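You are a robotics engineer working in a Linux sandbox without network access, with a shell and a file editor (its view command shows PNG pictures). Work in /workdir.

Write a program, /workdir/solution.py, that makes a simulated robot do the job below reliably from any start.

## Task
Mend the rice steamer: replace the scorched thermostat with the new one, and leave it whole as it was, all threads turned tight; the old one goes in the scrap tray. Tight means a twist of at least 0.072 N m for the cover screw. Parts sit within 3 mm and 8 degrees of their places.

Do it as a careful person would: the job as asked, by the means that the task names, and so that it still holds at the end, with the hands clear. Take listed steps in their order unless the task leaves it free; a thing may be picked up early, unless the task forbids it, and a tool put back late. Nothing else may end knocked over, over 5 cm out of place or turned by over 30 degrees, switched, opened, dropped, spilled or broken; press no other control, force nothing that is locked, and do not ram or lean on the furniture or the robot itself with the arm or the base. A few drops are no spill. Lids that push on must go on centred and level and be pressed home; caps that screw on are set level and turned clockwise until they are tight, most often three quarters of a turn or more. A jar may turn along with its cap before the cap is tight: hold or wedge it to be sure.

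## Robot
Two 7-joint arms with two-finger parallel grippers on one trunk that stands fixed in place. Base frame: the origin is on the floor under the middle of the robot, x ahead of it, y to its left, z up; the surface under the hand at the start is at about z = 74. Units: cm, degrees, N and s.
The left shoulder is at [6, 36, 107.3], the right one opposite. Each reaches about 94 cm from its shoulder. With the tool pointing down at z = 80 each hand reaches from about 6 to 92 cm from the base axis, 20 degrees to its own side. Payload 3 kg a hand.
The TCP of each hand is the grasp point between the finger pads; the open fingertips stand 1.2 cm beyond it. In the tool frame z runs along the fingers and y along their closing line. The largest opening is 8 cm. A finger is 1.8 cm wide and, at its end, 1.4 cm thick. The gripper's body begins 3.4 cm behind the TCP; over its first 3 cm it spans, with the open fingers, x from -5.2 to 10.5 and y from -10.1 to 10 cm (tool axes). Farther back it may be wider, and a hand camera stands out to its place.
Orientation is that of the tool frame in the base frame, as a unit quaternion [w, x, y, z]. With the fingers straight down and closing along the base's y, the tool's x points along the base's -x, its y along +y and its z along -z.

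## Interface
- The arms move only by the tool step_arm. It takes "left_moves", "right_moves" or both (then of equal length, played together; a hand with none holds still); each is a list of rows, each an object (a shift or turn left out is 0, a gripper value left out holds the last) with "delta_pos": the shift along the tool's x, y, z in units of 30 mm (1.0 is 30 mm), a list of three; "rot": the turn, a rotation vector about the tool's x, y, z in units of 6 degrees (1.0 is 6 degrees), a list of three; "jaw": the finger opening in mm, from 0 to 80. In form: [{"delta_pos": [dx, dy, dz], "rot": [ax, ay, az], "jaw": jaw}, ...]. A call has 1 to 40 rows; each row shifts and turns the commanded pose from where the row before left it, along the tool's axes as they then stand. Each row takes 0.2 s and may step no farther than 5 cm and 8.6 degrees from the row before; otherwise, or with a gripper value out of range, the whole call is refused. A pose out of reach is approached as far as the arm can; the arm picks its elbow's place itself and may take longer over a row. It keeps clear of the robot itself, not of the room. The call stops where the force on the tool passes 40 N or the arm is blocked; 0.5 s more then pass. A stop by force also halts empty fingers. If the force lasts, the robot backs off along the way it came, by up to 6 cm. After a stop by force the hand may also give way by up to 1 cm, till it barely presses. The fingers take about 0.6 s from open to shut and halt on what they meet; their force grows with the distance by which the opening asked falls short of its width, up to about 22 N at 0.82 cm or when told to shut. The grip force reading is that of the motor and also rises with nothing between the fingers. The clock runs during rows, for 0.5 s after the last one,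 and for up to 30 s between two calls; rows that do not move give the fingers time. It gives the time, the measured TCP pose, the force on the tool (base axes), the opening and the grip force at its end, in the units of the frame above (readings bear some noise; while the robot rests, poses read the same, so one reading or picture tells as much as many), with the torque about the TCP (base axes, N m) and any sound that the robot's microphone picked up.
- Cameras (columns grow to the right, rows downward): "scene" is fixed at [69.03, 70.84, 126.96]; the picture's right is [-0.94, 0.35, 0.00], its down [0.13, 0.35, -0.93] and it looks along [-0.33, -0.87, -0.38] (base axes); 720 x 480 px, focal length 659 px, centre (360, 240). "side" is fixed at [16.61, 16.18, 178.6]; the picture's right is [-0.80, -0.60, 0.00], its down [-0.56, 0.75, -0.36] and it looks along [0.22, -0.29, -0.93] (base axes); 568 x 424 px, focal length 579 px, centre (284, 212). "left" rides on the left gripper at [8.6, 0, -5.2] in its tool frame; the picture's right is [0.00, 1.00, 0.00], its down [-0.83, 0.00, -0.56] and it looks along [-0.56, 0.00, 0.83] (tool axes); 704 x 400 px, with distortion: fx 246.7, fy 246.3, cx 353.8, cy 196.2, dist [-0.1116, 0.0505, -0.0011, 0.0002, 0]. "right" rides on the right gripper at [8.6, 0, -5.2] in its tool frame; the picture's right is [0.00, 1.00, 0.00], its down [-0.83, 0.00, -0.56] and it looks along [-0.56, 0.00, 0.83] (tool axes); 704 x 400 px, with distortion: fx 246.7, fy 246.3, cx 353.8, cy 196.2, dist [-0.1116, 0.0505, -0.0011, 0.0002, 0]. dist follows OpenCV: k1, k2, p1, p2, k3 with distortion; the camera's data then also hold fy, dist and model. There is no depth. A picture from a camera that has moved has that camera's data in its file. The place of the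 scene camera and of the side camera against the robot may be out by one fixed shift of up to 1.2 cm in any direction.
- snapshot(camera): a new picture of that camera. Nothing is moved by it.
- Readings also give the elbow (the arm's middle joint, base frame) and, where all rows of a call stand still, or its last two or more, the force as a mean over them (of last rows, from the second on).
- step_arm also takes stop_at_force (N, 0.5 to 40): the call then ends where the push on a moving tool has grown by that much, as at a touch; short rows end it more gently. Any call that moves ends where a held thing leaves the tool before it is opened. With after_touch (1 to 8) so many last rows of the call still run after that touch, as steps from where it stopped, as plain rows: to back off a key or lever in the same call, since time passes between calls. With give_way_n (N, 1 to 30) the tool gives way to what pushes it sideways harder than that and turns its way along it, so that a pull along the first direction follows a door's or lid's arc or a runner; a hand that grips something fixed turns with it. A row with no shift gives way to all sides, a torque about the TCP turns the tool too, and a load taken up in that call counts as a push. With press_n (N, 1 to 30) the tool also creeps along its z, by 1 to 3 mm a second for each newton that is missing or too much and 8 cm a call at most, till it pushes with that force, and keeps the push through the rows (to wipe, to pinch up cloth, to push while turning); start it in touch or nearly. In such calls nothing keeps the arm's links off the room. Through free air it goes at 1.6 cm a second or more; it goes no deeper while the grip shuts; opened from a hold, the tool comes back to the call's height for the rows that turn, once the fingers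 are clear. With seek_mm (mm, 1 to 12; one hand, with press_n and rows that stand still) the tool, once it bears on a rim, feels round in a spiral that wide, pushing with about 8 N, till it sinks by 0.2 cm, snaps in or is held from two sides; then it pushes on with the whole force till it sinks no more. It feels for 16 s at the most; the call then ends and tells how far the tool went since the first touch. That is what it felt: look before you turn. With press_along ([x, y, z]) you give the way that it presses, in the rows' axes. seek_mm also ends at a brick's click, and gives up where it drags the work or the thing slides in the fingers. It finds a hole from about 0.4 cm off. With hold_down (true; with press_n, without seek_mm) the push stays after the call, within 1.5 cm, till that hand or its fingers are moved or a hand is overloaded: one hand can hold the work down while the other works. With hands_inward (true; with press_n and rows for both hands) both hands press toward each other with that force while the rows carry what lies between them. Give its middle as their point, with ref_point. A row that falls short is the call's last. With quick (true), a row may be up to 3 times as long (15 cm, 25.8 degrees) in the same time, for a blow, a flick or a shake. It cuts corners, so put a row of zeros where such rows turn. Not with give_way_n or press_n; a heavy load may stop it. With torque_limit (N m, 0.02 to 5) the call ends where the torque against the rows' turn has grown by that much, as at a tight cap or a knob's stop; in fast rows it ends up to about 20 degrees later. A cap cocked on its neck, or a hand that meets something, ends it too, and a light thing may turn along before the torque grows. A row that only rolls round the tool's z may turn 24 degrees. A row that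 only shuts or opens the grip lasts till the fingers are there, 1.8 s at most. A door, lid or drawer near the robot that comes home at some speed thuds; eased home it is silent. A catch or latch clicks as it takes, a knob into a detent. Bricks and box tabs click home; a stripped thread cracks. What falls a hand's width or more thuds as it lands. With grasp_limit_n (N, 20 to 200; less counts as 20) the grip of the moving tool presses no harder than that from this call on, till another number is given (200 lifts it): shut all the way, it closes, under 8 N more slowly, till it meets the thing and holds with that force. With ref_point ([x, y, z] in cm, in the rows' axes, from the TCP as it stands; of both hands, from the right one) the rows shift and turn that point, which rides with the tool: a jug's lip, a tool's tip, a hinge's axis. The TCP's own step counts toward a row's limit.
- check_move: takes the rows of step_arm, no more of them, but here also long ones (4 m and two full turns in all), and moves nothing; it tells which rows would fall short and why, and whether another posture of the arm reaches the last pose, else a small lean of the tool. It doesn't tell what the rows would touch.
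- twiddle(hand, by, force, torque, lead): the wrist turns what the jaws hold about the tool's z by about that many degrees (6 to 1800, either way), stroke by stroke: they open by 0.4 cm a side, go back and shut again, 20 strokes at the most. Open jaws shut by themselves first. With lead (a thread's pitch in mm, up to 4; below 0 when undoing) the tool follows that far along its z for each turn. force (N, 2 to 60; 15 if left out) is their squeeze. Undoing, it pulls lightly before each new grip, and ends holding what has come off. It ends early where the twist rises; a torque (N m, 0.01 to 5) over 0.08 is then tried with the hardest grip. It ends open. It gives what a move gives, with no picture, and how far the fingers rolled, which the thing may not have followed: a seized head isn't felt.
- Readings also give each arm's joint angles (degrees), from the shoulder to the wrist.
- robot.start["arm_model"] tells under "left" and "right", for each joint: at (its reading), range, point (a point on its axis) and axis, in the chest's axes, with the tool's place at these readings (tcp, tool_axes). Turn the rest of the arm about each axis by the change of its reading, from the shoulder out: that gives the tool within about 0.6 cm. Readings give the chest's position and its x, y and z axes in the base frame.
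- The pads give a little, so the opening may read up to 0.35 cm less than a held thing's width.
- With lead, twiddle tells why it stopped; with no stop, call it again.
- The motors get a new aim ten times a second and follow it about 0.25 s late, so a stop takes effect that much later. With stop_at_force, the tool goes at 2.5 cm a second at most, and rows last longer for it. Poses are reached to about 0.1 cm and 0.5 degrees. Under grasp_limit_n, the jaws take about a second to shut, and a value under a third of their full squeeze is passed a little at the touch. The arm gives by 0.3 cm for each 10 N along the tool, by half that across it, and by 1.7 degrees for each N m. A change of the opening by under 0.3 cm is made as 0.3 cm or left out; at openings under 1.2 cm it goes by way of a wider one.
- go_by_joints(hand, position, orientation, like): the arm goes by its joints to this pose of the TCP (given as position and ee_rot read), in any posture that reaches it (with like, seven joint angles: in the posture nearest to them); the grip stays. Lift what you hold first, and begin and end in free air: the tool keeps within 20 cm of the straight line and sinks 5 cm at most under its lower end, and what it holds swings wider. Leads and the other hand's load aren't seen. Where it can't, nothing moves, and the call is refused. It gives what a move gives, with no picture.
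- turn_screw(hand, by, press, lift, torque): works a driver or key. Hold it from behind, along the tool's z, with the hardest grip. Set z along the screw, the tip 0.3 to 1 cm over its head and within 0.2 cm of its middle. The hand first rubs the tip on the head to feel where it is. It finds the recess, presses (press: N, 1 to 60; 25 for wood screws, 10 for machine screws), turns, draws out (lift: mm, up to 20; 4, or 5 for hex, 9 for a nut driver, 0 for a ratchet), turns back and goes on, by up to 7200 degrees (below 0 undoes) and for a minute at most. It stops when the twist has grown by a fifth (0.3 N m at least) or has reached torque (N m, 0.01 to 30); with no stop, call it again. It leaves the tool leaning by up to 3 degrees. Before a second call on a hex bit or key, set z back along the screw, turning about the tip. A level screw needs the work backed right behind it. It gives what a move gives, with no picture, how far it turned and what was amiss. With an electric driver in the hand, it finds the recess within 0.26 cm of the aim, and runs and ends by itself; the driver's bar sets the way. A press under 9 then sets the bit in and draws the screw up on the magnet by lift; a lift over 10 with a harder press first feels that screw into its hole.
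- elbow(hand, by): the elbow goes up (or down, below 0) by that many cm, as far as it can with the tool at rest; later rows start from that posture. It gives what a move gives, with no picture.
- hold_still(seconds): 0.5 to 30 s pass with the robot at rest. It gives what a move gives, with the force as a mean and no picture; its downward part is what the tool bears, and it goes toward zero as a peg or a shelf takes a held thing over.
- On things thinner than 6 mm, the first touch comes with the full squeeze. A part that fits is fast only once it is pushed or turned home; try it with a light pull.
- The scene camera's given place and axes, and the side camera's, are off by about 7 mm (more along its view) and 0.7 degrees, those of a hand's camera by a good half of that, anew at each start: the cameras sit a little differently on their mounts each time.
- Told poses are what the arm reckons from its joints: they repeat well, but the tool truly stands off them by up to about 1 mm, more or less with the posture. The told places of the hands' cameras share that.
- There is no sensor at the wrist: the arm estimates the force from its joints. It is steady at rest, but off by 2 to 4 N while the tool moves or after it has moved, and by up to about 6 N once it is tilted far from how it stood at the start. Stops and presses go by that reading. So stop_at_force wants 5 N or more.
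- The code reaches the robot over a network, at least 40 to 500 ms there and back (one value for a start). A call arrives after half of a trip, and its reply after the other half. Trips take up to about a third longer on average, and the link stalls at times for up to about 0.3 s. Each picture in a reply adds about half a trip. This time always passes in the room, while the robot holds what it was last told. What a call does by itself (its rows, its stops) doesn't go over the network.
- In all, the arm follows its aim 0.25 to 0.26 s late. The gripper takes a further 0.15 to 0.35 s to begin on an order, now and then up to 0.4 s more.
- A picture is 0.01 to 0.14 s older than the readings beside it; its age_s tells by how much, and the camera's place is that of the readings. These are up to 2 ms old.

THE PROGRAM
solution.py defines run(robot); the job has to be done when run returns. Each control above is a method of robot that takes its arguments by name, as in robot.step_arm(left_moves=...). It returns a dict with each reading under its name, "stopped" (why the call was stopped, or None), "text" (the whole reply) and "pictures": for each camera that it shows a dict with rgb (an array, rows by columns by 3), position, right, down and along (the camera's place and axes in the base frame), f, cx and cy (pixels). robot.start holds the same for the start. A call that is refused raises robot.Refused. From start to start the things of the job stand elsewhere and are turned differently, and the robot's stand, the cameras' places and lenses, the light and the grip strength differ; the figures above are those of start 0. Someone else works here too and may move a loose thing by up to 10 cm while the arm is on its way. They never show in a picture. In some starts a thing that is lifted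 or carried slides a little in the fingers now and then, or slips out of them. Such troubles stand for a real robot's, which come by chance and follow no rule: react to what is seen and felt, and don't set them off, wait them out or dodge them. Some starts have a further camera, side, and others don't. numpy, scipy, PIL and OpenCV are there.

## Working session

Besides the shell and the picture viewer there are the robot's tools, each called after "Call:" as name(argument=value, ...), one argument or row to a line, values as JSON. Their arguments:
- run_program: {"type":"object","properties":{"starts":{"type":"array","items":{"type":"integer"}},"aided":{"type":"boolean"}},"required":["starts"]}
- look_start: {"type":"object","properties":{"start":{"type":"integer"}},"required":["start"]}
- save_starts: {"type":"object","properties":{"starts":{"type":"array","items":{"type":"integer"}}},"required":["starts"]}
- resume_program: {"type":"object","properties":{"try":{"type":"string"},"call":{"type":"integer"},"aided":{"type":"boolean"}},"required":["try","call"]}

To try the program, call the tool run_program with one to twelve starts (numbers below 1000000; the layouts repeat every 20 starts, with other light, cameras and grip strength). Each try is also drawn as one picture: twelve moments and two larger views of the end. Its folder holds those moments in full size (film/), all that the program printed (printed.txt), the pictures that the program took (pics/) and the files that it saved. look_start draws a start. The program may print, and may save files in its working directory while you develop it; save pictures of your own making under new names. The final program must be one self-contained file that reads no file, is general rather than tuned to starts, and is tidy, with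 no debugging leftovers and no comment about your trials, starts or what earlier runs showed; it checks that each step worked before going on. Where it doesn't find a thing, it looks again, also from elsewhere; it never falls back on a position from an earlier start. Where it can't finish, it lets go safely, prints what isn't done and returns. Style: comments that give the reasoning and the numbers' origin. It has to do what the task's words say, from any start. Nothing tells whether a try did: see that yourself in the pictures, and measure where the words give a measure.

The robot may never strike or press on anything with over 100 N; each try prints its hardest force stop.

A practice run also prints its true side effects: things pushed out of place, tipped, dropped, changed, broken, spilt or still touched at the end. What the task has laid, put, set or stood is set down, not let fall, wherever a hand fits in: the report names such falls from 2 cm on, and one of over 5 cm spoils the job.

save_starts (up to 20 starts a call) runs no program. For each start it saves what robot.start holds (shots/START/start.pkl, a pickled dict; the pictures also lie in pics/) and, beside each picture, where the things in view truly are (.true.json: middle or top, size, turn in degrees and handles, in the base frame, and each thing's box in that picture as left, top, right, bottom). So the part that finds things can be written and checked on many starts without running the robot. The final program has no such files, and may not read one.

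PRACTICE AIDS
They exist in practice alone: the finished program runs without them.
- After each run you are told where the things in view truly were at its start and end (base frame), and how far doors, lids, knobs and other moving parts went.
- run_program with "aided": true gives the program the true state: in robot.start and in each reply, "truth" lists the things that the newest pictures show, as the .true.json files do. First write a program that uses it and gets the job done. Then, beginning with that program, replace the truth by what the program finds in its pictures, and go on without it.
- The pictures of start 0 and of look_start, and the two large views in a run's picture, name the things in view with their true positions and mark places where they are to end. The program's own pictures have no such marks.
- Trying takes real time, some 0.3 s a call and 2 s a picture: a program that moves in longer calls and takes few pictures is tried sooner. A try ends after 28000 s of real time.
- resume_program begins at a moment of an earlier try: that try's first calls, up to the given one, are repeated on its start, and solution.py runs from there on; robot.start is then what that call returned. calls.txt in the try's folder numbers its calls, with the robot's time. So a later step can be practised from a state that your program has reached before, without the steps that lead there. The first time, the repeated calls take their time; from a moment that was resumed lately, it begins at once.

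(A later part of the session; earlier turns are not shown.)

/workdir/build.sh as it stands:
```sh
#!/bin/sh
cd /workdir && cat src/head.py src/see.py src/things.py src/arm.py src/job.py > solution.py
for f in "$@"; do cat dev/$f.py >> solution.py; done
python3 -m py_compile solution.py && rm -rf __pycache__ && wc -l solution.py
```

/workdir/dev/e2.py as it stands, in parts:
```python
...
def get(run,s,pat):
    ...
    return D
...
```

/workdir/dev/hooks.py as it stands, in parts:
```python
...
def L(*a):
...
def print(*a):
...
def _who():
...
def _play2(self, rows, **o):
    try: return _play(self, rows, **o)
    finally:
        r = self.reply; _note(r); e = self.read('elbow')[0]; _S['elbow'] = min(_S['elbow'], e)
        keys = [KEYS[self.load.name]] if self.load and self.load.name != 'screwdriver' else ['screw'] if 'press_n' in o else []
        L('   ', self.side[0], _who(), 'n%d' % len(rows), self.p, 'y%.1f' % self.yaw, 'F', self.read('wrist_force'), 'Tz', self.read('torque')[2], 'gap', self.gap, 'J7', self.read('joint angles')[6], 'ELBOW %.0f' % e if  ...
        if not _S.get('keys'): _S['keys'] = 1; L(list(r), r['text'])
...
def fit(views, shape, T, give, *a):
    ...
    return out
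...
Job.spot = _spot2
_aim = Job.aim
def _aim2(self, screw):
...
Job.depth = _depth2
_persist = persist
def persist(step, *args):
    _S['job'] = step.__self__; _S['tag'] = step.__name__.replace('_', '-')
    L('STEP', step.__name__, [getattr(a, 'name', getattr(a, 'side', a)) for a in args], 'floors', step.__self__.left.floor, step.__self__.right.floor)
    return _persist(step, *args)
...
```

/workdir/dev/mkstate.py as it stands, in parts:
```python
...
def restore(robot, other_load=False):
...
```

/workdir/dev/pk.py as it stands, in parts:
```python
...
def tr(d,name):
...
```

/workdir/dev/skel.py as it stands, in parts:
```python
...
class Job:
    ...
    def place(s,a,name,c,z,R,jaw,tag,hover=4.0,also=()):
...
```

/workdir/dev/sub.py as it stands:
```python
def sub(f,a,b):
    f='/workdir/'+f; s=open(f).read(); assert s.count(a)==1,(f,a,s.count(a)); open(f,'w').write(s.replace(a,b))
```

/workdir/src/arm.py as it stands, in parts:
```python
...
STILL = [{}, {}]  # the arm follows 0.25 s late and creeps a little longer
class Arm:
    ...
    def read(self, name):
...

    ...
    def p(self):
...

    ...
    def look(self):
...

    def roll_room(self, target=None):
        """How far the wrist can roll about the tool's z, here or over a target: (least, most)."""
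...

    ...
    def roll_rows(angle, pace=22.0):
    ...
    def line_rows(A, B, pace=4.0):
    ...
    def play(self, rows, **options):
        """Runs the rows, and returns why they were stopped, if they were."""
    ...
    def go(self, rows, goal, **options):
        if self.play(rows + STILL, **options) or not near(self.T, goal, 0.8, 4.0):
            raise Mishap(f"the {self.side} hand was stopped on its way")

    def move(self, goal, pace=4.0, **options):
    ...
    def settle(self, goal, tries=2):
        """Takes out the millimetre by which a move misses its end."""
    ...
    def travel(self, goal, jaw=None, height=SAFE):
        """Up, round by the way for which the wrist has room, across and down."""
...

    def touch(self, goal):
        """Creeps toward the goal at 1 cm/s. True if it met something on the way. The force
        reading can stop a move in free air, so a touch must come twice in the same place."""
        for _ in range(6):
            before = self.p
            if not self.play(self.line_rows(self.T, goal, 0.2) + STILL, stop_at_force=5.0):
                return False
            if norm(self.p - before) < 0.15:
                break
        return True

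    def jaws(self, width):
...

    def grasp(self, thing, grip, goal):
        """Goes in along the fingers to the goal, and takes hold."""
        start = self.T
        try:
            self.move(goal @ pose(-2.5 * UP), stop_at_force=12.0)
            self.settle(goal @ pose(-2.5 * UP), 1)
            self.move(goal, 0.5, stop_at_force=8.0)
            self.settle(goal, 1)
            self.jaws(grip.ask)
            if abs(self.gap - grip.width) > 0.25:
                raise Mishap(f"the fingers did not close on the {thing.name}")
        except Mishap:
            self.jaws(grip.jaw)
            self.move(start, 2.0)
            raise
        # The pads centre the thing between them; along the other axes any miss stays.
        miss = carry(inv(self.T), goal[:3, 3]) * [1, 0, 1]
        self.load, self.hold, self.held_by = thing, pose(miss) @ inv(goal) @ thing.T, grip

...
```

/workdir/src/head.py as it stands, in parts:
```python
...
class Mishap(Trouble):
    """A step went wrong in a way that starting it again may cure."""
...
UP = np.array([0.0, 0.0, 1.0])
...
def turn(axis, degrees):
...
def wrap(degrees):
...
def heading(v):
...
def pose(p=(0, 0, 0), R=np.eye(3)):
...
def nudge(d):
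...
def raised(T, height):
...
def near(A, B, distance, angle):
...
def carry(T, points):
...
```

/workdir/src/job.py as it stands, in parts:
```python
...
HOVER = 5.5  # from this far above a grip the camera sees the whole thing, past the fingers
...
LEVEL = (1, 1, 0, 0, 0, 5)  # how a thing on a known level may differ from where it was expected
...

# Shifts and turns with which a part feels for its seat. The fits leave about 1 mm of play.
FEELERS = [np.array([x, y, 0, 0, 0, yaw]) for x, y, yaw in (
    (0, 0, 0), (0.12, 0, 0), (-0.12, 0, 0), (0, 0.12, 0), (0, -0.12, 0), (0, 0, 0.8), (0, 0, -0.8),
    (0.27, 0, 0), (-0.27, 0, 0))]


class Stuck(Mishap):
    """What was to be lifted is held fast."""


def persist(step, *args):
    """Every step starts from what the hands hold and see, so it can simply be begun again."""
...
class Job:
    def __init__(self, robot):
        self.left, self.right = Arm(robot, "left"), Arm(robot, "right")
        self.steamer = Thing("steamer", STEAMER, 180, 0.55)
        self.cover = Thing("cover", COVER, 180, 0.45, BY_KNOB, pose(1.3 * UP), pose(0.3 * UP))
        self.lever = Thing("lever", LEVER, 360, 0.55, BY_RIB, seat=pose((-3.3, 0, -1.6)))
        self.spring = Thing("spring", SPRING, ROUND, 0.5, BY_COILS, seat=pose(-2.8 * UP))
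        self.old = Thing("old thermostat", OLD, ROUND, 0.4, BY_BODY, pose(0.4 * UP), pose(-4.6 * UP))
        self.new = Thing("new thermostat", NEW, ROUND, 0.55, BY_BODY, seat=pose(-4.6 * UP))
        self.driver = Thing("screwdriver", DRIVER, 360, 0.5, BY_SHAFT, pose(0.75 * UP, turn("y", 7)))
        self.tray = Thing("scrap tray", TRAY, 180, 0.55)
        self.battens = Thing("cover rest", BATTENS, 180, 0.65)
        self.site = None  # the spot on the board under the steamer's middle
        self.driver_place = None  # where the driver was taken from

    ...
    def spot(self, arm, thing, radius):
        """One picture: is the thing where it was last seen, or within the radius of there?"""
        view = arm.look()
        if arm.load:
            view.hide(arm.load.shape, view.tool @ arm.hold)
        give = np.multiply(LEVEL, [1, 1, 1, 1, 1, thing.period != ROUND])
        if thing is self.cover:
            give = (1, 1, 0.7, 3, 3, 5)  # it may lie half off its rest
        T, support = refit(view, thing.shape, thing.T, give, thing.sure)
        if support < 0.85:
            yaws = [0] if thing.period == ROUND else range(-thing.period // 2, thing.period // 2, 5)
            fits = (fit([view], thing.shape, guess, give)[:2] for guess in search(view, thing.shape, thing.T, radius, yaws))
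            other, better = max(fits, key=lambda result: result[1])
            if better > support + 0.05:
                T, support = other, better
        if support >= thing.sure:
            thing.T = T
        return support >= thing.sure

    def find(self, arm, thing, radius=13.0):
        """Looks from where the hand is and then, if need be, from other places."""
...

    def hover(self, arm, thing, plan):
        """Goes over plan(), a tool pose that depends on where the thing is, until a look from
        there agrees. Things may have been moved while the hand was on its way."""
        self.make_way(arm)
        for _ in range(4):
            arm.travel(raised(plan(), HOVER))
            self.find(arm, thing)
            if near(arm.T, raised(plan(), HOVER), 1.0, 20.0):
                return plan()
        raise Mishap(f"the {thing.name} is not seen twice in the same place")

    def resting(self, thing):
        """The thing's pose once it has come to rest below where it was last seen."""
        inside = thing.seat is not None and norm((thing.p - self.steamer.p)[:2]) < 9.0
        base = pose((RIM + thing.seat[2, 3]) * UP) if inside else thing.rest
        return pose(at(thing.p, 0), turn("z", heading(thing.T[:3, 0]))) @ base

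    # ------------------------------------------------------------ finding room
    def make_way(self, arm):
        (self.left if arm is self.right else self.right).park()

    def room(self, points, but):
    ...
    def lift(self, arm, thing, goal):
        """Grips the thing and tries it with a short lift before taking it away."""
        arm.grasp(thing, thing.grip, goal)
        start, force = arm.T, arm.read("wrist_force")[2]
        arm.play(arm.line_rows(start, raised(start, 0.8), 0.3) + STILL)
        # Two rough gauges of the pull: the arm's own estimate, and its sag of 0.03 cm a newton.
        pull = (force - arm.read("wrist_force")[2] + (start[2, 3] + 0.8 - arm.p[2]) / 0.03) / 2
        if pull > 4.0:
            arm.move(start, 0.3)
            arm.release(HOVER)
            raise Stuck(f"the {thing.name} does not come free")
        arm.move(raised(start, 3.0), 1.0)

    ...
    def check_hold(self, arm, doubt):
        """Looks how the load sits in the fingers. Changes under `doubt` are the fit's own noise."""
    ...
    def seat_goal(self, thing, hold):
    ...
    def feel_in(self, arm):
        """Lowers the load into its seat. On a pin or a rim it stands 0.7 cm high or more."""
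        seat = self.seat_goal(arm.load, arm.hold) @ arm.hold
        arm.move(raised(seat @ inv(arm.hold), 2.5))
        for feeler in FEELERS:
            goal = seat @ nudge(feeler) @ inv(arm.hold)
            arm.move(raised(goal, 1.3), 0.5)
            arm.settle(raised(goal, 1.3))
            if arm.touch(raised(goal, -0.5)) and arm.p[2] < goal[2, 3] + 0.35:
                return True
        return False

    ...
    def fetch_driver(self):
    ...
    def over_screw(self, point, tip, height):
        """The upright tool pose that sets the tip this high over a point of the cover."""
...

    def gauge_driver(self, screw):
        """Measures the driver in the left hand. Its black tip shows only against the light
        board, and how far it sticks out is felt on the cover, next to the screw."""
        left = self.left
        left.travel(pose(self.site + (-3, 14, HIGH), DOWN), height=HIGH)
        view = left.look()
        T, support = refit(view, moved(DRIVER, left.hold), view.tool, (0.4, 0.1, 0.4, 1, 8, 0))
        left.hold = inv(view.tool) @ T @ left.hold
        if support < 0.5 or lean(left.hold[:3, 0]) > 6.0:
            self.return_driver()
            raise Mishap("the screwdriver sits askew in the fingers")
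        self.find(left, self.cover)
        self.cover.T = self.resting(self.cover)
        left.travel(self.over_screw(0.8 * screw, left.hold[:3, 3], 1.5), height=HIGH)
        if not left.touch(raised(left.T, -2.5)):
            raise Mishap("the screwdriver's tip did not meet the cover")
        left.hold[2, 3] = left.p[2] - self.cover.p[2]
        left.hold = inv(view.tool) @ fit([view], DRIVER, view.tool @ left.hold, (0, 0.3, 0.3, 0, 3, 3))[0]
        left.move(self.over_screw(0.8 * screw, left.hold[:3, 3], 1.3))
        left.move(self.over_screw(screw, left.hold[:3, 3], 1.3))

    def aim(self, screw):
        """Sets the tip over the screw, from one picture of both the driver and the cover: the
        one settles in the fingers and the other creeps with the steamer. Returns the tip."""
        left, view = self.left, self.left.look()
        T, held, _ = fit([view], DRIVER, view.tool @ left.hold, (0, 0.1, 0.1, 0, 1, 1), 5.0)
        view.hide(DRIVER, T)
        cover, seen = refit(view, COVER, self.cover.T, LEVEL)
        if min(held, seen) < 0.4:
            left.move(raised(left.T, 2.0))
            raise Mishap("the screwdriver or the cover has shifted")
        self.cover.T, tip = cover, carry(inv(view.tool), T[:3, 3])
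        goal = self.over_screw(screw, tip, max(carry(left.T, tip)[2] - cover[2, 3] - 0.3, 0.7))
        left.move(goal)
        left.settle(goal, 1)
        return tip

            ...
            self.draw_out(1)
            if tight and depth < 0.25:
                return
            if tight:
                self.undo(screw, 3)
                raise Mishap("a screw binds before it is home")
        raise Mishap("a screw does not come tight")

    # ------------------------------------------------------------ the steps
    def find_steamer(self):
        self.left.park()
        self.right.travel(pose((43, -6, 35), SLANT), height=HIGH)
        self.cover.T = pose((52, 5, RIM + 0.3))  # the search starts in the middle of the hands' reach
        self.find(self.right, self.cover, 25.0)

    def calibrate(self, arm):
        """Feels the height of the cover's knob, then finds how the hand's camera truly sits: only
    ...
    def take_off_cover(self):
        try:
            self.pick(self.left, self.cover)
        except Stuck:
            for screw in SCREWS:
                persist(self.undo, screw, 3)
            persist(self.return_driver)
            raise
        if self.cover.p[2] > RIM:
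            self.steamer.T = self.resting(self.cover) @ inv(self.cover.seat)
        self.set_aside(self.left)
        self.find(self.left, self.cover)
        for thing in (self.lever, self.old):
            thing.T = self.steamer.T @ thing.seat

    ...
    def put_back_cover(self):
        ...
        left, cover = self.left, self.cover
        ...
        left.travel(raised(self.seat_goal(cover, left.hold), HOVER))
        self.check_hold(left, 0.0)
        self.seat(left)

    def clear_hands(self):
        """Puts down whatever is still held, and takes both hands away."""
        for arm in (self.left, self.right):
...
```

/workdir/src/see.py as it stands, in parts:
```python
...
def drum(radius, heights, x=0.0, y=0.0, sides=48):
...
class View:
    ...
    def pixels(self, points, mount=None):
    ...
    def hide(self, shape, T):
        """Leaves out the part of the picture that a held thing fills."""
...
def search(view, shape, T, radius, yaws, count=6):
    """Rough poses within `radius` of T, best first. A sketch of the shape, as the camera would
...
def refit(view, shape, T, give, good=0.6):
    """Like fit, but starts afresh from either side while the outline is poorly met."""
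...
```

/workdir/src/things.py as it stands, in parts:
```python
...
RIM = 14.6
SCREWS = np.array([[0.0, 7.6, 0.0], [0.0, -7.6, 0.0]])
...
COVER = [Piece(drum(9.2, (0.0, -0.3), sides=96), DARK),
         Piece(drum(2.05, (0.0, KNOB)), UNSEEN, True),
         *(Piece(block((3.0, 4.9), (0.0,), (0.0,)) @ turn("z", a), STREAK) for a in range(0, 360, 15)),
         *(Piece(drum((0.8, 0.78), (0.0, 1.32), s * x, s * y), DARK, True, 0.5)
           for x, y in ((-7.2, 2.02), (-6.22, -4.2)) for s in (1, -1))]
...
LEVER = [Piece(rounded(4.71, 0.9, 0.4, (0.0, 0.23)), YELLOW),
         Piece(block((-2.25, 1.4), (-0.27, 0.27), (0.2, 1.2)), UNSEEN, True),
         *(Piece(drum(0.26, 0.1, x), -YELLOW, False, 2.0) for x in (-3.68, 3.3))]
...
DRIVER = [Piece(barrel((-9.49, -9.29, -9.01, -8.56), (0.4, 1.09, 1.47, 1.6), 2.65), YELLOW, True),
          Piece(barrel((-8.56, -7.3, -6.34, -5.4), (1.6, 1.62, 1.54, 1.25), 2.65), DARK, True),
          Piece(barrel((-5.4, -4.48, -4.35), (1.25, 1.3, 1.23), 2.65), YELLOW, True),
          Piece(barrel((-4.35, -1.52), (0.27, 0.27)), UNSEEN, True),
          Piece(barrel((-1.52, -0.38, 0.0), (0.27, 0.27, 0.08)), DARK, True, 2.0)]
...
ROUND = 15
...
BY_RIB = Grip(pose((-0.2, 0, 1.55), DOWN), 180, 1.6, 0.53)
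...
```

```bash
cd /workdir && python3 - <<'E'
import glob,re
for d in sorted(glob.glob('runs/02[56]_start*')):
    o='';
    for l in open(d+'/log.txt'):
        m=re.search(r'Tz (\S+) gap (\S+) J7 (\S+)',l)
        if 'tighten/stroke n' in l and 'STOP' in l: o+='\n   [%s J%.0f g%s]'%(m[1],float(m[3]),m[2])
        if 'feels_tight n' in l: o+=' %s'%m[1]; g=m[2]
        if 'DEPTH' in l and o and not o.endswith(')'): o+=' (g%s d%s)'%(g,l.split()[-1])
    print(d[5:],o.replace('\n   ',' '))
E
cat > /tmp/a2.py <<'E'
exec(open('/workdir/dev/e2.py').read())
import glob
for run in ('025','026'):
  for s in range(14):
    o=''
    for pat in ('v*_r_take-out-lever_spot','v*_r_put-in_spot'):
      for d in get(run,s,pat):
        t=tr(d,'lever')
        if not t or d['load']: continue
        T=d['things']['lever']; 
        if abs(wrap(heading(T[:3,0])))>90: T=T@pose(R=turn('z',180))
        u=d['v'].pixels(T[:3,3])
        if norm((d['tool'][:3,3]-T[:3,3])[:2])>4: continue
        a=refit(d['v'],LEVER,T,LEVEL); b=refit(d['v'],LEVER,a[0]@pose(R=turn('z',180)),LEVEL)
        o+=' %s %.2f/%.2f'%('in' if T[2,3]>5 else 'bd',a[1],b[1])
    if o: print(run,s,o)
E
python3 /tmp/a2.py
```

```text
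025_start2  [-0.05 J-68 g3.09] 0.29 0.25 0.38 0.41 0.41 0.47 (g3.07 d0.07) [-0.2 J-70 g3.09] -0.02 0.24 0.49 0.43 0.52 (g3.09 d0.09)
025_start5 
025_start7 
026_start1  [0.04 J-69 g3.1] 0.32 0.51 0.39 (g3.1 d0.05) [0.0 J-144 g3.1] -0.06 0.29 0.46 0.38 0.42 (g3.1 d0.09)
026_start10  [0.0 J-69 g3.1] 0.24 0.39 0.32 0.42 0.5 (g3.1 d0.04) [0.01 J-54 g3.1] 0.09 0.33 0.29 0.36 0.38 0.4 0.38 0.45 (g3.1 d0.04)
026_start11  [0.11 J105 g3.13] -0.14 -0.21 -0.09 0.07 0.04 -0.07 -0.02 0.01 -0.19 -0.11 0.08 0.12 0.03 -0.1 -0.02 (g3.13 d0.12) [0.18 J6 g3.11] 0.21 0.64 0.61 (g3.11 d0.04) [0.11 J-128 g3.11] 0.06 0.02 0.12 0.07 0.23 0.15 -0.03 0.01 0.17 0.08 0.06 0.31 0.12 (g3.11 d0.42) [0.3 J76 g3.11] 0.27 0.33 0.25 0.21 0.28 0.27 0.22 0.17 0.11 0.12 0.0 0.04 0.1 0.09 0.11 (g3.11 d0.28) [0.37 J79 g3.11] 0.34 0.24 0.21 0.24 0.2 0.1 -0.01 -0.03 -0.05 -0.02 -0.07 -0.01 0.07 0.07 0.16 (g3.11 d0.19) [0.02 J34 g3.11] 0.14 0.23 0.26 0.33 0.42 0.42 0.52 (g3.11 d0.04)
026_start12  [0.02 J-132 g3.12] 0.17 0.22 0.3 0.29 0.31 0.25 0.38 0.39 0.42 0.48 (g3.12 d0.02) [0.02 J-145 g3.12] 0.04 0.4 0.36 0.42 0.53 (g3.12 d0.05)
026_start13  [0.02 J-151 g3.1] 0.26 0.15 0.33 0.38 0.54 (g3.1 d-0.00) [-0.1 J-113 g3.1] 0.01 0.15 0.37 0.35 0.33 0.41 0.34 0.4 0.35 0.52 (g3.1 d0.06)
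026_start3  [-0.15 J-68 g3.1] 0.03 0.22 0.56 0.55 (g3.1 d0.10) [-0.05 J40 g3.1] 0.03 0.09 0.06 0.06 0.02 0.05 0.04 -0.08 0.06 -0.07 0.09 0.02 0.06 -0.13 -0.01 (g3.1 d0.34) [0.02 J-58 g3.1] 0.23 0.28 0.4 0.61 (g3.1 d0.08)
026_start4 
026_start5 
026_start6  [0.1 J-75 g3.1] 0.46 0.49 0.49 (g3.1 d0.10) [0.21 J-133 g3.1] 0.1 0.27 0.25 0.3 0.37 0.53 0.56 (g3.1 d0.05)
026_start7  [0.06 J9 g3.1] 0.35 0.48 0.44 (g3.1 d0.07) [0.08 J76 g3.1] 0.13 0.05 0.05 -0.01 0.09 0.12 0.11 0.05 0.05 0.02 -0.01 0.02 0.02 0.09 0.13 (g3.1 d0.29) [0.09 J-77 g3.1] 0.4 0.47 0.65 (g3.1 d0.09)
026_start8  [-0.04 J-61 g3.11] 0.0 0.35 0.28 0.45 0.42 0.5 (g3.11 d-0.02) [-0.1 J-46 g3.11] 0.15 0.2 0.23 0.34 0.3 0.42 0.42 0.51 (g3.11 d-0.04)
026_start9  [0.06 J26 g3.1] 0.31 0.35 0.38 0.47 0.51 (g3.1 d-0.01) [0.1 J-60 g3.1] 0.04 0.29 0.39 0.4 0.42 (g3.1 d-0.01)
025 2  in 0.68/0.65 bd 0.99/0.78 bd 0.97/0.79
026 1  in 0.74/0.69 bd 1.00/0.76 bd 1.00/0.80
026 3  in 0.76/0.72 bd 0.97/0.79 bd 0.97/0.81
026 4  in 0.67/0.62 bd 1.00/0.76
026 5  in 0.68/0.77
026 6  in 0.72/0.66 bd 0.99/0.78 bd 0.99/0.79
026 7  in 0.64/0.66 bd 1.00/0.73 bd 0.97/0.76
026 8  in 0.75/0.69 bd 1.00/0.78 bd 1.00/0.78
026 9  in 0.69/0.74 bd 0.98/0.76 bd 0.98/0.77
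026 10  in 0.68/0.68 bd 0.99/0.75 bd 0.97/0.75
026 11  in 0.70/0.71 bd 0.99/0.80 bd 0.98/0.80
026 12  in 0.73/0.69 bd 0.97/0.76 bd 1.00/0.76
026 13  in 0.75/0.74 bd 1.00/0.77 bd 1.00/0.77
```

```bash
cd /workdir && awk '$1>=495' runs/026_start5/log.txt | cut -c1-250 | grep -v -E "LOOK" | head -40; grep -E "elbow|ELBOW" runs/026_start5/log.txt | head -3 | cut -c1-900;  awk '$1>=520 && $1<=545' runs/026_start4/log.txt | cut -c1-220
```

```text
left_position: [50.05, 44.02, 103.19]
left_ee_rot: [0.0, 0.0, 1.0, 0.0]
left_wrist_force: [-0.1, 0.2, 0.3]
left_mean force: [-0.05, 0.58, 0.23]
left_torque: [0.18, -0.09, -0.18]
left_opening: 8.01
left_grasp_force: 0.0
left_joint angles: [-2.8, -14.5, -7.3, 140.6, -2.3, 53.8, -8.6]
left_elbow: [5.99, 37.1, 139.89]
right_position: [63.06, -27.99, 113.4]
right_ee_rot: [0.0, 0.0, 1.0, 0.0]
right_wrist_force: [-0.9, 1.0, -1.2]
right_mean force: [-0.77, 0.76, -0.99]
right_torque: [-0.19, -0.33, -0.12]
right_opening: 8.01
right_grasp_force: 0.1
right_joint angles: [5.3, 2.8, 2.7, 105.7, -0.1, 71.5, 8.1]
right_elbow: [15.7, -34.71, 138.5]
left joints allow a turn about the tool's z of: [240.0, -130.0]
chest position: [0.01, 0.0, 107.3]
chest axes: [[1.0, 0.0, 0.0], [0.0, 1.0, 0.0], [0.0, 0.0, 1.0]]
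  495     l set_down/release/move n5 [55.2  31.86  8.19] y0.3 F [-0.1  0.7  0.5] Tz -0.2 gap 5.61 J7 7.0    
  495   SPOT cover [55.21 31.83  1.32] y-0.2 l0.2 moved 0.03 [0.96] 0.2s bottom [55.3, 31.8, 77.1] y-90.0 t0
  495 STEP take_out_lever [] floors 75.22 75.21
  498     l make_way/park/travel n12 [50.07 43.99 28.05] y-0.0 F [ 0.4  0.8 -0.1] Tz -0.14 gap 5.61 J7 -9.4    
  500     r take_out_lever/pick/jaws n2 [ 49.96 -36.01  27.94] y90.2 F [ 1.  -0.5  0.2] Tz 0.0 gap 1.54 J7 -96.7    
  505     r pick/hover/travel n21 [49.25  8.43 20.05] y0.1 F [0.  0.5 0.6] Tz 0.02 gap 1.54 J7 64.4    
  505   SPOT lever [49.26  8.33 13.  ] y179.9 l0.0 moved 0.25 [0.68, 0.78, 0.68, 0.48, 0.49, 0.48, 0.48] 0.9s lever [49.6, 8.4, 88.8] y-90.0 t0
  508     r lift/grasp/move n3 [49.1   8.28 17.02] y0.1 F [-0.6  0.7  1.3] Tz 0.23 gap 1.54 J7 66.5    
  510     r grasp/settle/move n3 [49.12  8.37 17.13] y-0.5 F [0.1 1.1 0.5] Tz 0.03 gap 1.54 J7 66.6    
  512     r lift/grasp/move n8 [49.03  8.27 14.54] y0.0 F [ 1.2 -1.   1.3] Tz 0.25 gap 1.54 J7 67.7    
  514     r grasp/settle/move n3 [49.05  8.39 14.56] y0.0 F [ 1.7 -1.2  0.2] Tz 0.12 gap 1.54 J7 67.7    
  515     r lift/grasp/jaws n2 [49.04  8.37 14.55] y-0.0 F [ 0.4 -0.6 -0.4] Tz 0.0 gap 0.53 J7 67.7    
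  517     r take_out_lever/pick/lift n5 [49.05  8.37 15.31] y-0.0 F [-0.5  0.5 -1.4] Tz -0.15 gap 0.53 J7 67.2  lever [49.6, 8.4, 89.6] y-90.0 t0  
  519     r pick/lift/move n5 [49.07  8.37 17.57] y-0.0 F [-1.5  0.2 -1.4] Tz -0.19 gap 0.53 J7 65.8  lever [49.6, 8.4, 91.8] y-90.0 t0  
  523     r set_aside/set_down/travel n27 [ 52.95 -10.73  22.13] y179.1 F [ 0.9  0.5 -1.2] Tz 0.14 gap 0.53 J7 -113.2  lever [52.4, -10.7, 96.4] y89.0 t1 STOP in row 1 the arm was blocked (forearm on somethi 
  523 PRINT Trying again: the right hand was stopped on its way.
  525     r set_aside/set_down/travel n12 [ 52.87 -10.71  22.18] y180.0 F [-0.5 -0.9 -0.6] Tz -0.02 gap 0.53 J7 -114.0  lever [52.4, -10.7, 96.4] y90.0 t1 STOP in row 3 the arm was blocked (forearm on somethi 
  525 PRINT Trying again: the right hand was stopped on its way.
  526     r set_aside/set_down/travel n12 [ 52.87 -10.71  22.18] y-179.9 F [ 0.7 -0.7 -1. ] Tz -0.05 gap 0.53 J7 -114.2  lever [52.4, -10.7, 96.4] y90.0 t1 STOP in row 3 the arm was blocked (forearm on somethi 
    3 ['stopped', 'text', 'time_s', 'left_position', 'left_ee_rot', 'left_wrist_force', 'left_mean force', 'left_torque', 'left_opening', 'left_grasp_force', 'left_joint angles', 'left_elbow', 'right_position', 'right_ee_rot', 'right_wrist_force', 'right_mean force', 'right_torque', 'right_opening', 'right_grasp_force', 'right_joint angles', 'right_elbow', "left joints allow a turn about the tool's z of", 'chest position', 'chest axes', 'truth', 'pictures'] time_s: 2.7
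left_elbow: [5.99, 37.1, 139.89]
right_elbow: [15.7, -34.71, 138.5]
  521     l make_way/park/travel n14 [49.99 44.01 28.07] y0.1 F [-0.9 -1.7 -2.6] Tz 0.02 gap 2.36 J7 -9.8  spring [50.0, 44.0, 102.5] y-90.0 t0  
  522     r scrap_old/pick/jaws n2 [ 50.07 -35.9   28.08] y0.1 F [ 0.3 -1.1 -1.1] Tz 0.23 gap 4.81 J7 -8.7    
  527     r pick/hover/travel n18 [58.1  13.5  17.92] y-0.2 F [ 0.5 -0.8 -1.6] Tz 0.06 gap 4.81 J7 60.0    
  527    LOOK v051_r_scrap-old_spot drift 0.037
  527   SPOT old thermostat [57.83 13.73 10.  ] y0.1 l0.0 moved 0.24 [0.78, 0.78, 0.07, 0.16, 0.15, 0.06, 0.07] 0.2s scorch [57.9, 13.5, 87.1] y-90.0 t0
  529     r lift/grasp/move n3 [57.83 13.72 14.68] y0.3 F [ 0.5 -2.3  0.9] Tz 0.24 gap 4.81 J7 60.4    
  531     r lift/grasp/move n7 [57.9  13.67 12.24] y-0.2 F [ 2.2 -1.4 -2. ] Tz 0.07 gap 4.81 J7 61.2    
  532     r grasp/settle/move n3 [57.82 13.72 12.24] y0.3 F [ 2.9 -1.4  0.7] Tz -0.01 gap 4.81 J7 60.8    
  534     r lift/grasp/jaws n2 [57.83 13.61 12.25] y0.2 F [ 1.4 -4.5  0.9] Tz -0.01 gap 3.67 J7 61.0    
  536     r scrap_old/pick/lift n5 [57.79 13.61 12.78] y0.2 F [ 3.1 -3.2 -3.5] Tz -0.02 gap 3.67 J7 60.9  scorch [57.9, 13.6, 87.7] y-90.0 t0  
  538     r pick/lift/move n4 [57.81 13.6  12.35] y0.2 F [ 2.8 -3.7 -1.4] Tz 0.04 gap 3.67 J7 60.9  scorch [57.9, 13.6, 87.3] y-90.0 t0  
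  539     r lift/release/jaws n2 [57.78 13.71 12.43] y0.2 F [ 1.5 -1.4 -1.8] Tz -0.04 gap 4.77 J7 60.9    
  541     r lift/release/move n5 [57.78 13.73 17.9 ] y0.2 F [ 1.4 -0.8 -1.6] Tz -0.06 gap 4.77 J7 60.2    
  541 PRINT Trying again: the old thermostat does not come free.
  542     r scrap_old/pick/jaws n2 [57.79 13.74 17.89] y0.2 F [ 1.5 -0.7 -1.6] Tz -0.06 gap 4.77 J7 60.2    
  543     r pick/hover/travel n5 [57.87 13.64 17.69] y0.2 F [ 1.8 -0.8 -1.9] Tz -0.04 gap 4.77 J7 59.8    
  543    LOOK v052_r_scrap-old_spot drift 0.022
  543   SPOT old thermostat [57.83 13.76 10.  ] y0.2 l0.0 moved 0.16 [0.73, 0.75, 0.12, 0.12, 0.06, 0.09, 0.1] 0.2s scorch [57.9, 13.5, 87.1] y-90.0 t0
```

```bash
cd /workdir && grep -h -E "SPOT (new|scrap|old|screwd|cover rest)" runs/02[56]_start*/log.txt | python3 -c "
import sys,re,collections
R=collections.defaultdict(list)
for l in sys.stdin:
    m=re.search(r'SPOT (.*?) \[.*moved ([\d.]+) \[(.*?)\]',l); q=list(map(float,m[3].split(',')))
    if float(m[2])>3: R[m[1]].append(sorted(q)[::-1][:4])
for k,v in R.items(): print(k,v)
"; grep -h "FIT put_in/seat\|FIT put_back_cover/seat" runs/026_start*/log.txt | awk '{print $3,$0}' | grep -o "put[a-z_]*/seat \[.*\] y.* q [0-9.]* d \[[^]]*\]" | cut -c1-100 | head -30
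```

```text
cover rest [[0.96, 0.8, 0.78, 0.72], [0.97, 0.82, 0.79, 0.62], [0.94, 0.82, 0.74, 0.33], [0.95, 0.81, 0.74, 0.31], [0.91, 0.76, 0.75, 0.56], [0.94, 0.77, 0.73, 0.7], [0.91, 0.72, 0.71, 0.36], [0.87, 0.72, 0.7, 0.36], [0.97, 0.85, 0.77, 0.39], [0.89, 0.75, 0.75, 0.32], [1.0, 0.84, 0.83, 0.69], [0.9, 0.76, 0.74, 0.57], [0.97, 0.82, 0.81, 0.34], [0.97, 0.8, 0.79, 0.35], [0.84, 0.71, 0.7, 0.56]]
screwdriver [[0.91, 0.91, 0.91, 0.34], [0.9, 0.89, 0.89, 0.36], [0.95, 0.95, 0.94, 0.31], [0.96, 0.93, 0.92, 0.32], [0.95, 0.95, 0.95, 0.93], [0.96, 0.96, 0.92, 0.34], [0.94, 0.93, 0.93, 0.89], [0.96, 0.95, 0.95, 0.32], [0.92, 0.92, 0.89, 0.33], [0.93, 0.92, 0.89, 0.36], [0.88, 0.88, 0.88, 0.86], [0.95, 0.93, 0.93, 0.35], [0.96, 0.95, 0.94, 0.33], [0.97, 0.96, 0.95, 0.33]]
scrap tray [[0.92, 0.91, 0.56, 0.46], [1.0, 1.0, 0.59, 0.46], [0.92, 0.92, 0.53, 0.46], [0.88, 0.88, 0.58, 0.57], [0.98, 0.98, 0.56, 0.46], [0.92, 0.9, 0.52, 0.46], [1.0, 1.0, 0.58, 0.47], [1.0, 1.0, 0.58, 0.47], [1.0, 1.0, 0.59, 0.47], [1.0, 1.0, 0.6, 0.46], [0.99, 0.99, 0.58, 0.48], [1.0, 1.0, 0.46, 0.46], [0.8, 0.79, 0.46, 0.46], [0.96, 0.95, 0.55, 0.45]]
new thermostat [[1.0, 0.37, 0.28, 0.21], [0.79, 0.39, 0.23, 0.18], [0.96, 0.37, 0.31, 0.25], [1.0, 0.35, 0.2, 0.2], [1.0, 0.31, 0.28, 0.17], [0.83, 0.36, 0.27, 0.12], [0.95, 0.36, 0.22, 0.19], [0.92, 0.35, 0.21, 0.17], [0.96, 0.31, 0.17, 0.09], [0.9, 0.29, 0.22, 0.18], [0.92, 0.34, 0.29, 0.11], [1.0, 0.31, 0.21, 0.15], [0.98, 0.27, 0.24, 0.22], [1.0, 0.33, 0.23, 0.1]]
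put_in/seat [57.8   8.61 10.  ] y-89.6 l0.0 q 0.49 d [-0.09 -0.11  0.  ]
put_in/seat [54.67  8.68 13.  ] y0.2 l0.0 q 0.83 d [0.05 0.14 0.  ]
put_back_cover/seat [57.96  8.52 14.9 ] y0.0 l0.0 q 0.95 d [-0.01  0.02  0.  ]
put_in/seat [47.84  8.32 10.  ] y-87.9 l0.0 q 0.42 d [-0.01  0.13  0.  ]
put_in/seat [44.58  8.13 13.  ] y2.2 l0.0 q 0.81 d [ 0.01 -0.04  0.  ]
put_back_cover/seat [47.8   8.31 14.9 ] y2.2 l0.0 q 0.96 d [-0.05  0.04  0.  ]
put_in/seat [52.81  3.56 10.  ] y45.2 l0.0 q 0.49 d [0.05 0.1  0.  ]
put_in/seat [49.59  3.55 13.  ] y0.2 l0.0 q 0.82 d [0.05 0.07 0.  ]
put_back_cover/seat [52.79  3.51 14.9 ] y-0.1 l0.0 q 0.93 d [0.02 0.01 0.  ]
put_in/seat [57.88  3.57 10.  ] y15.2 l0.0 q 0.45 d [0.02 0.07 0.  ]
put_in/seat [54.72  3.65 13.  ] y0.7 l0.0 q 0.76 d [0.03 0.11 0.  ]
put_back_cover/seat [57.98  3.5  14.9 ] y-0.3 l0.0 q 0.95 d [-0.01 -0.02  0.  ]
put_in/seat [57.97  8.63 10.  ] y15.3 l0.0 q 0.44 d [0.   0.06 0.  ]
put_in/seat [54.73  8.58 13.  ] y0.1 l0.0 q 0.83 d [ 0.01 -0.01  0.  ]
put_back_cover/seat [57.91  8.44 14.9 ] y0.2 l0.0 q 0.95 d [0.01 0.01 0.  ]
put_in/seat [57.83  3.63 10.  ] y15.2 l0.0 q 0.42 d [0.1 0.1 0. ]
put_in/seat [54.6   3.64 13.  ] y0.2 l0.0 q 0.80 d [-0.02  0.1   0.  ]
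put_back_cover/seat [57.86  3.67 14.9 ] y0.3 l0.0 q 0.95 d [-0.02 -0.03  0.  ]
put_in/seat [57.88 13.71 10.  ] y0.2 l0.0 q 0.50 d [0.04 0.11 0.  ]
put_in/seat [54.54 13.74 13.  ] y0.4 l0.0 q 0.86 d [0.05 0.1  0.  ]
put_back_cover/seat [57.93 13.59 14.9 ] y0.1 l0.0 q 0.96 d [0.03 0.01 0.  ]
put_in/seat [59.35 12.85 10.  ] y11.5 l0.0 q 0.47 d [-0.02  0.    0.  ]
put_in/seat [56.22 12.08 13.  ] y12.0 l0.0 q 0.82 d [ 0.01 -0.06  0.  ]
put_back_cover/seat [59.39 12.8  14.9 ] y11.6 l0.0 q 0.95 d [ 0.01 -0.06  0.  ]
put_in/seat [52.89 13.65 10.  ] y15.1 l0.0 q 0.47 d [0.07 0.12 0.  ]
put_in/seat [49.63 13.66 13.  ] y0.4 l0.0 q 0.81 d [0.02 0.11 0.  ]
put_back_cover/seat [52.9  13.43 14.9 ] y0.2 l0.0 q 0.95 d [ 0.   -0.01  0.  ]
put_in/seat [48.03 13.15 10.  ] y0.0 l0.0 q 0.47 d [ 0.06 -0.12  0.  ]
put_in/seat [44.72 13.11 13.  ] y-0.5 l0.0 q 0.80 d [ 0.04 -0.13  0.  ]
put_back_cover/seat [47.91 13.22 14.9 ] y-0.0 l0.0 q 0.95 d [ 0.02 -0.04  0.  ]
```

```bash
cd /workdir && cp -r src /tmp/src_026 && cat > /tmp/ed1.py <<'E'
exec(open('/workdir/dev/sub.py').read())
J='src/job.py'; A='src/arm.py'
s=open(J).read()
a=s.index("    def aim(self, screw):"); b=s.index("    # ------------------------------------------------------------ the steps")
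s=s[:a]+'''    def set_tip(self, screw, shift):
        """Presses the tip on the screw, aiming by one picture of both the driver and the cover:
        the one settles in the fingers and the other creeps with the steamer. Returns the tip."""
        left, view = self.left, self.left.look()
        T, held, _ = fit([view], DRIVER, view.tool @ left.hold, (0, 0.1, 0.1, 0, 1, 1), 5.0)
        view.hide(DRIVER, T)
        cover, seen = refit(view, COVER, self.cover.T, LEVEL)
        if min(held, seen) < 0.4:
            left.move(raised(left.T, 2.0))
            raise Mishap("the screwdriver or the cover has shifted")
        self.cover.T, tip = cover, carry(inv(view.tool), T[:3, 3])
        goal = self.over_screw(screw.place + shift, tip, screw.level + 0.55)
        left.move(goal)
        left.settle(goal, 1)
        left.play([{}] + STILL, press_n=screw.press)
        return tip

    def level(self, screw, tip):
        """The pressed tip's height over the cover."""
        level = carry(self.left.T, tip)[2] - self.cover.p[2]
        if level < 0.05 and screw.level > 0.25:
            self.left.move(raised(self.left.T, 2.0))
            raise Mishap("the tip has slid off the screw")
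        return level

    def enter(self, screw):
        """Finds the mouth of the cross, where the tip stands 0.1 cm over its level. The mouth is
        0.2 cm in radius and the aim may be out by as much. A tip that misses stands on the head,
        0.3 cm over its level, and is tried again all round."""
        for shift in (screw.shift, *drum(0.2, 0.0, sides=6)[[0, 3, 1, 4, 2, 5]]):
            tip = self.set_tip(screw, shift)
            if self.level(screw, tip) < screw.level + 0.2:
                screw.shift = (screw.shift + shift) / 2
                return tip
            self.left.move(raised(self.left.T, 0.7))
        return self.set_tip(screw, screw.shift)

    def stroke(self, screw, sense, limit):
        """Three quarters of a turn; sense 1 tightens. The wrist winds back by whole quarters, so
        that the tip meets the cross in step, and the first quarter is slow, to let it drop in.
        The driver can swing between the pads, so the hand first moves over till it is upright.
        Returns the tip, and whether the twist passed the limit."""
        left = self.left
        back = 90.0 * ((abs(left.roll_room()[sense < 0]) + 5.0) // 90.0)
        left.play(left.roll_rows(-sense * back) + STILL)
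        tip = self.enter(screw)
        rest = min(abs(left.roll_room()[sense > 0]), 273.0) - 90.0
        rows = [{"delta_pos": [tip[0] / 6, 0, 0]}] * 2
        rows += left.roll_rows(sense * 90.0, 9.1) + left.roll_rows(sense * rest, 17.0)
        tip[0] = 0.0
        stopped = left.play(rows, press_n=screw.press, torque_limit=limit, ref_point=tip.tolist())
        # A stroke lifts the head by 0.06 cm; much more means that the tip has ridden out.
        screw.level = min(self.level(screw, tip), screw.level + 0.1)
        return tip, stopped

    def draw_out(self, sense):
        """Eases the tip off the flanks, where it would cling, and lifts it by 1 cm."""
        self.left.play(self.left.roll_rows(-sense * 3.0) + [{}, {"delta_pos": [0, 0, -1 / 3]}])

    def begin_screw(self, screw, sense):
        self.fetch_driver()
        self.gauge_driver(screw.place)
        screw.shift = np.zeros(3)
        self.left.play(self.left.roll_rows(self.left.roll_room()[sense < 0]))

    def undo(self, screw, strokes=9):
        """The thread is under six turns long, or eight strokes; the ninth is to spare."""
        self.begin_screw(screw, -1)
        for _ in range(14):
            self.stroke(screw, -1, 0.45)
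            self.draw_out(-1)
            screw.strokes += 1
            if screw.strokes >= strokes and screw.level > FREE - 0.14:
                break

    def twist(self, **pressing):
        """The twist reading after a small step clockwise."""
        self.left.play(self.left.roll_rows(6.0) + STILL, **pressing)
        return self.left.read("torque")[2]

    def feels_tight(self, tip):
        """Turns on in small steps till the twist reads 0.4 N m, and draws out. That is short of
        the 0.7 at which the steamer turns along. The reading strays by up to 0.35 with the
        posture, so the last steps are repeated in the air: the difference must be twice 0.072."""
        left, gap, twists = self.left, self.left.gap, [0.0] * 3
        for _ in range(15):
            twists = twists[1:] + [self.twist(press_n=8.0, ref_point=tip.tolist())]
            # A weak grip gives first: the square handle then begins to prise the fingers open.
            prised, risen = left.gap > gap + 0.08, np.mean(twists) > 0.4
            if prised or risen or left.roll_room()[1] < 0:
                break
        self.draw_out(1)
        if prised or not risen:
            return prised
        left.play(left.roll_rows(-15.0))
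        return np.mean(twists) - np.mean([self.twist() for _ in range(3)]) > 2 * 0.072

    def tighten(self, screw):
        self.begin_screw(screw, 1)
        for _ in range(16):
            tip, stopped = self.stroke(screw, 1, 0.35)
            if not stopped:
                self.draw_out(1)
            elif self.feels_tight(tip):
                if screw.level < HOME + 0.17:
                    return
                self.undo(screw, screw.strokes + 3)
                raise Mishap("a screw binds before it is home")
        raise Mishap("a screw does not come tight")

'''+s[b:]
open(J,'w').write(s)
sub(J,'''class Stuck(Mishap):
    """What was to be lifted is held fast."""
''','''# The height over the cover at which the driver's tip sits in a screw that is home, or free.
HOME, FREE = 0.08, 0.52


class Screw:
    """One of the cover's captive screws, and what the driver has felt of it."""

    def __init__(self, place):
        self.place, self.level, self.strokes = place, HOME, 0
        self.shift = np.zeros(3)  # from where its cross is seen to where it was found

    @property
    def press(self):
        return 8.0 if self.level < 0.35 else 6.0  # once free, it wobbles


class Stuck(Mishap):
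    """The cover is still held fast."""
''')
sub(J,'''        self.site = None  # the spot''','''        self.screws = [Screw(place) for place in SCREWS]
        self.site = None  # the spot''')
sub(J,'''TRAY, 180, 0.55)''','''TRAY, 180, 0.45)''')
sub(J,'''            yaws = [0] if thing.period == ROUND else range(-thing.period // 2, thing.period // 2, 5)
''','''            # With pins in its holes the lever looks the same either way round.
            half = min(thing.period // 2, 90 if self.inside(thing) else 180)
            yaws = [0] if thing.period == ROUND else range(-half, half, 5)
''')
sub(J,'''    def hover(self, arm, thing, plan):
        """Goes over plan(), a tool pose that depends on where the thing is, until a look from
        there agrees. Things may have been moved while the hand was on its way."""
        self.make_way(arm)
        for _ in range(4):
            arm.travel(raised(plan(), HOVER))
            self.find(arm, thing)
            if near(arm.T, raised(plan(), HOVER), 1.0, 20.0):
                return plan()
        raise Mishap(f"the {thing.name} is not seen twice in the same place")

    def resting(self, thing):
        """The thing's pose once it has come to rest below where it was last seen."""
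        inside = thing.seat is not None and norm((thing.p - self.steamer.p)[:2]) < 9.0
        base = pose((RIM + thing.seat[2, 3]) * UP) if inside else thing.rest
''','''    def hover(self, arm, thing, plan):
        """Goes over plan(), a tool pose that depends on where the thing is, until a look from
        there agrees. Things may have been moved while the hand was on its way."""
        self.make_way(arm)
        for _ in range(4):
            over = raised(plan(), HOVER)
            arm.travel(over)
            self.find(arm, thing)
            if near(over, raised(plan(), HOVER), 1.0, 20.0):
                if not near(arm.T, over, 1.0, 20.0):
                    arm.travel(over)
                return plan()
        raise Mishap(f"the {thing.name} is not seen twice in the same place")

    def inside(self, thing):
        return thing.seat is not None and self.steamer.T is not None and norm((thing.p - self.steamer.p)[:2]) < 9.0

    def resting(self, thing):
        """The thing's pose once it has come to rest below where it was last seen."""
        base = pose((RIM + thing.seat[2, 3]) * UP) if self.inside(thing) else thing.rest
''')
sub(J,'''        """Grips the thing and tries it with a short lift before taking it away."""''','''        """Grips the thing and eases it up. A cover that is still screwed on would lift the steamer."""''')
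sub(J,'''        if pull > 4.0:''','''        if thing is self.cover and pull > 4.0:''')
sub(J,'''raise Stuck(f"the {thing.name} does not come free")''','''raise Stuck("the cover does not come free")''')
sub(J,'''# Shifts and turns with which a part feels for its seat. The fits leave about 1 mm of play.
FEELERS = [np.array([x, y, 0, 0, 0, yaw]) for x, y, yaw in (
    (0, 0, 0), (0.12, 0, 0), (-0.12, 0, 0), (0, 0.12, 0), (0, -0.12, 0), (0, 0, 0.8), (0, 0, -0.8),
    (0.27, 0, 0), (-0.27, 0, 0))]''','''# Shifts and turns of the tool with which a part feels for its seat. The fits leave about 1 mm of
# play, and the part's place in the fingers is least certain along the tool's x.
FEELERS = [nudge(np.array([x, y, 0, 0, 0, yaw])) for x, y, yaw in (
    (0, 0, 0), (0.14, 0, 0), (-0.14, 0, 0), (0, 0.14, 0), (0, -0.14, 0), (0.28, 0, 0), (-0.28, 0, 0),
    (0, 0, 0.8), (0, 0, -0.8))]''')
sub(J,'''        """Lowers the load into its seat. On a pin or a rim it stands 0.7 cm high or more."""
        seat = self.seat_goal(arm.load, arm.hold) @ arm.hold
        arm.move(raised(seat @ inv(arm.hold), 2.5))
        for feeler in FEELERS:
            goal = seat @ nudge(feeler) @ inv(arm.hold)
            arm.move(raised(goal, 1.3), 0.5)
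            arm.settle(raised(goal, 1.3))
            if arm.touch(raised(goal, -0.5)) and arm.p[2] < goal[2, 3] + 0.35:''','''        """Lowers the load into its seat. On a pin or a rim it stands 0.7 cm high or more; it goes
        slowly, because each hard touch there would tilt it in the fingers."""
        seat = self.seat_goal(arm.load, arm.hold)
        arm.move(raised(seat, 2.5))
        for feeler in FEELERS:
            goal = seat @ feeler
            arm.move(raised(goal, 1.3), 0.5)
            arm.settle(raised(goal, 1.3))
            if arm.touch(raised(goal, -0.5), 0.08) and arm.p[2] < goal[2, 3] + 0.35:''')
sub(J,'''            for screw in SCREWS:
                persist(self.undo, screw, 3)''','''            for screw in self.screws:
                persist(self.undo, screw, screw.strokes + 3)''')
sub(J,'''        self.check_hold(left, 0.0)
        self.seat(left)
''','''        self.check_hold(left, 0.0)
        self.seat(left)
        for screw in self.screws:
            screw.level = FREE
''')
for k in '01':
    s=open(J).read().replace('job.undo, SCREWS[%s]'%k,'job.undo, job.screws[%s]'%k).replace('job.tighten, SCREWS[%s]'%k,'job.tighten, job.screws[%s]'%k); open(J,'w').write(s)
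sub(J,'''    def gauge_driver(self, screw):''','''    def gauge_driver(self, place):''')
s=open(J).read().replace('self.over_screw(0.8 * screw,','self.over_screw(0.8 * place,').replace('self.over_screw(screw, left.hold','self.over_screw(place, left.hold'); open(J,'w').write(s)
sub(A,'''    def touch(self, goal):
        """Creeps toward the goal at 1 cm/s. True if it met something on the way. The force
        reading can stop a move in free air, so a touch must come twice in the same place."""''','''    def touch(self, goal, pace=0.2):
        """Creeps toward the goal. True if it met something on the way. The force reading can
        stop a move in free air, so a touch must come twice in the same place."""''')
sub(A,'''self.line_rows(self.T, goal, 0.2) + STILL, stop_at_force=5.0)''','''self.line_rows(self.T, goal, pace) + STILL, stop_at_force=5.0)''')
sub(A,'''            self.settle(goal, 1)
            self.jaws(grip.ask)
''','''            self.settle(goal, 1)
            self.close(grip)
''')
sub(A,'''    def grasp(self, thing, grip, goal):''','''    def close(self, grip):
        """A thing that sits in a recess cannot yield to the fingers: they meet it softly, and the
        hand then follows the way it was pushed. (Openings under 1.2 cm cannot be crept up on.)"""
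        before = self.T
        if grip.width > 1.2:
            self.jaws(grip.width + 0.1)
        self.jaws(grip.ask)
        self.play(self.line_rows(before, self.T))

    def grasp(self, thing, grip, goal):''')
sub(A,'''        if self.play(rows + STILL, **options) or not near(self.T, goal, 0.8, 4.0):
            raise''','''        stopped = self.play(rows + STILL, **options)
        if stopped and "blocked" in stopped:  # an elbow that has swung out can meet a wall
            self.reply = self.robot.elbow(hand=self.side, by=30.0)
        if stopped or not near(self.T, goal, 0.8, 4.0):
            raise''')
H='dev/hooks.py'
s=open(H).read(); a=s.index('_aim = Job.aim'); b=s.index('_persist = persist')
s=s[:a]+'''_aim = Job.set_tip
def _aim2(self, screw, shift):
    tip = _aim(self, screw, shift); L('  AIM tip', tip, 'screw', carry(self.cover.T, screw.place), 'shift', shift[:2], 'cover yaw %.1f' % heading(self.cover.T[:3, 0])); return tip
Job.set_tip = _aim2
_depth = Job.level
def _depth2(self, screw, tip):
    d = _depth(self, screw, tip); L('  ENTER' if 'enter' in _who() else '  DEPTH', 'was %.2f now %.2f' % (screw.level, d)); return d
Job.level = _depth2
'''+s[b:]
s=s.replace("[getattr(a, 'name', getattr(a, 'side', a)) for a in args]","[getattr(a, 'name', getattr(a, 'side', getattr(a, 'place', a))) for a in args]")
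s=s.replace("'ELBOW %.0f' % e if e < -2 else ''","'ELBOW %s' % self.read('elbow') if e < -2 or abs(self.read('elbow')[1]) > 48 else ''")
s=s.replace("r['stopped'].split(':', 1)[-1][:40]","r['stopped'].split(':', 1)[-1][:70]")
open(H,'w').write(s)
E
python3 /tmp/ed1.py && ./build.sh hooks && grep -n "523\.\|522\.\|519\.\|518\." runs/026_start5/calls.txt; ls runs/026_start5/*.pkl | tail -2
```

```text
1206 solution.py
217:217 518.8 s step_arm
218:218 523.3 s step_arm
runs/026_start5/v047_l_take-off-cover_spot.pkl
runs/026_start5/v048_r_take-out-lever_spot.pkl
```

```bash
cd /workdir && python3 dev/mkstate.py 026 5 v048 && cat > dev/x2.py <<'E'
def run(robot):
    job=restore(robot); r=job.right
    r.load,r.held_by=job.lever,BY_RIB; r.hold=inv(pose(R=turn('z',180))@BY_RIB.tool)
    try:
        builtins.print(r.read('elbow'),r.read('joint angles'))
        persist(job.take_out_lever)
        builtins.print(r.read('elbow'),r.read('joint angles'))
        persist(job.put_in,job.lever)
        builtins.print(r.read('elbow'),r.read('joint angles'))
        job.clear_hands()
    except Exception: builtins.print(traceback.format_exc())
E
./build.sh hooks st x2
```

```text
1239 solution.py
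```

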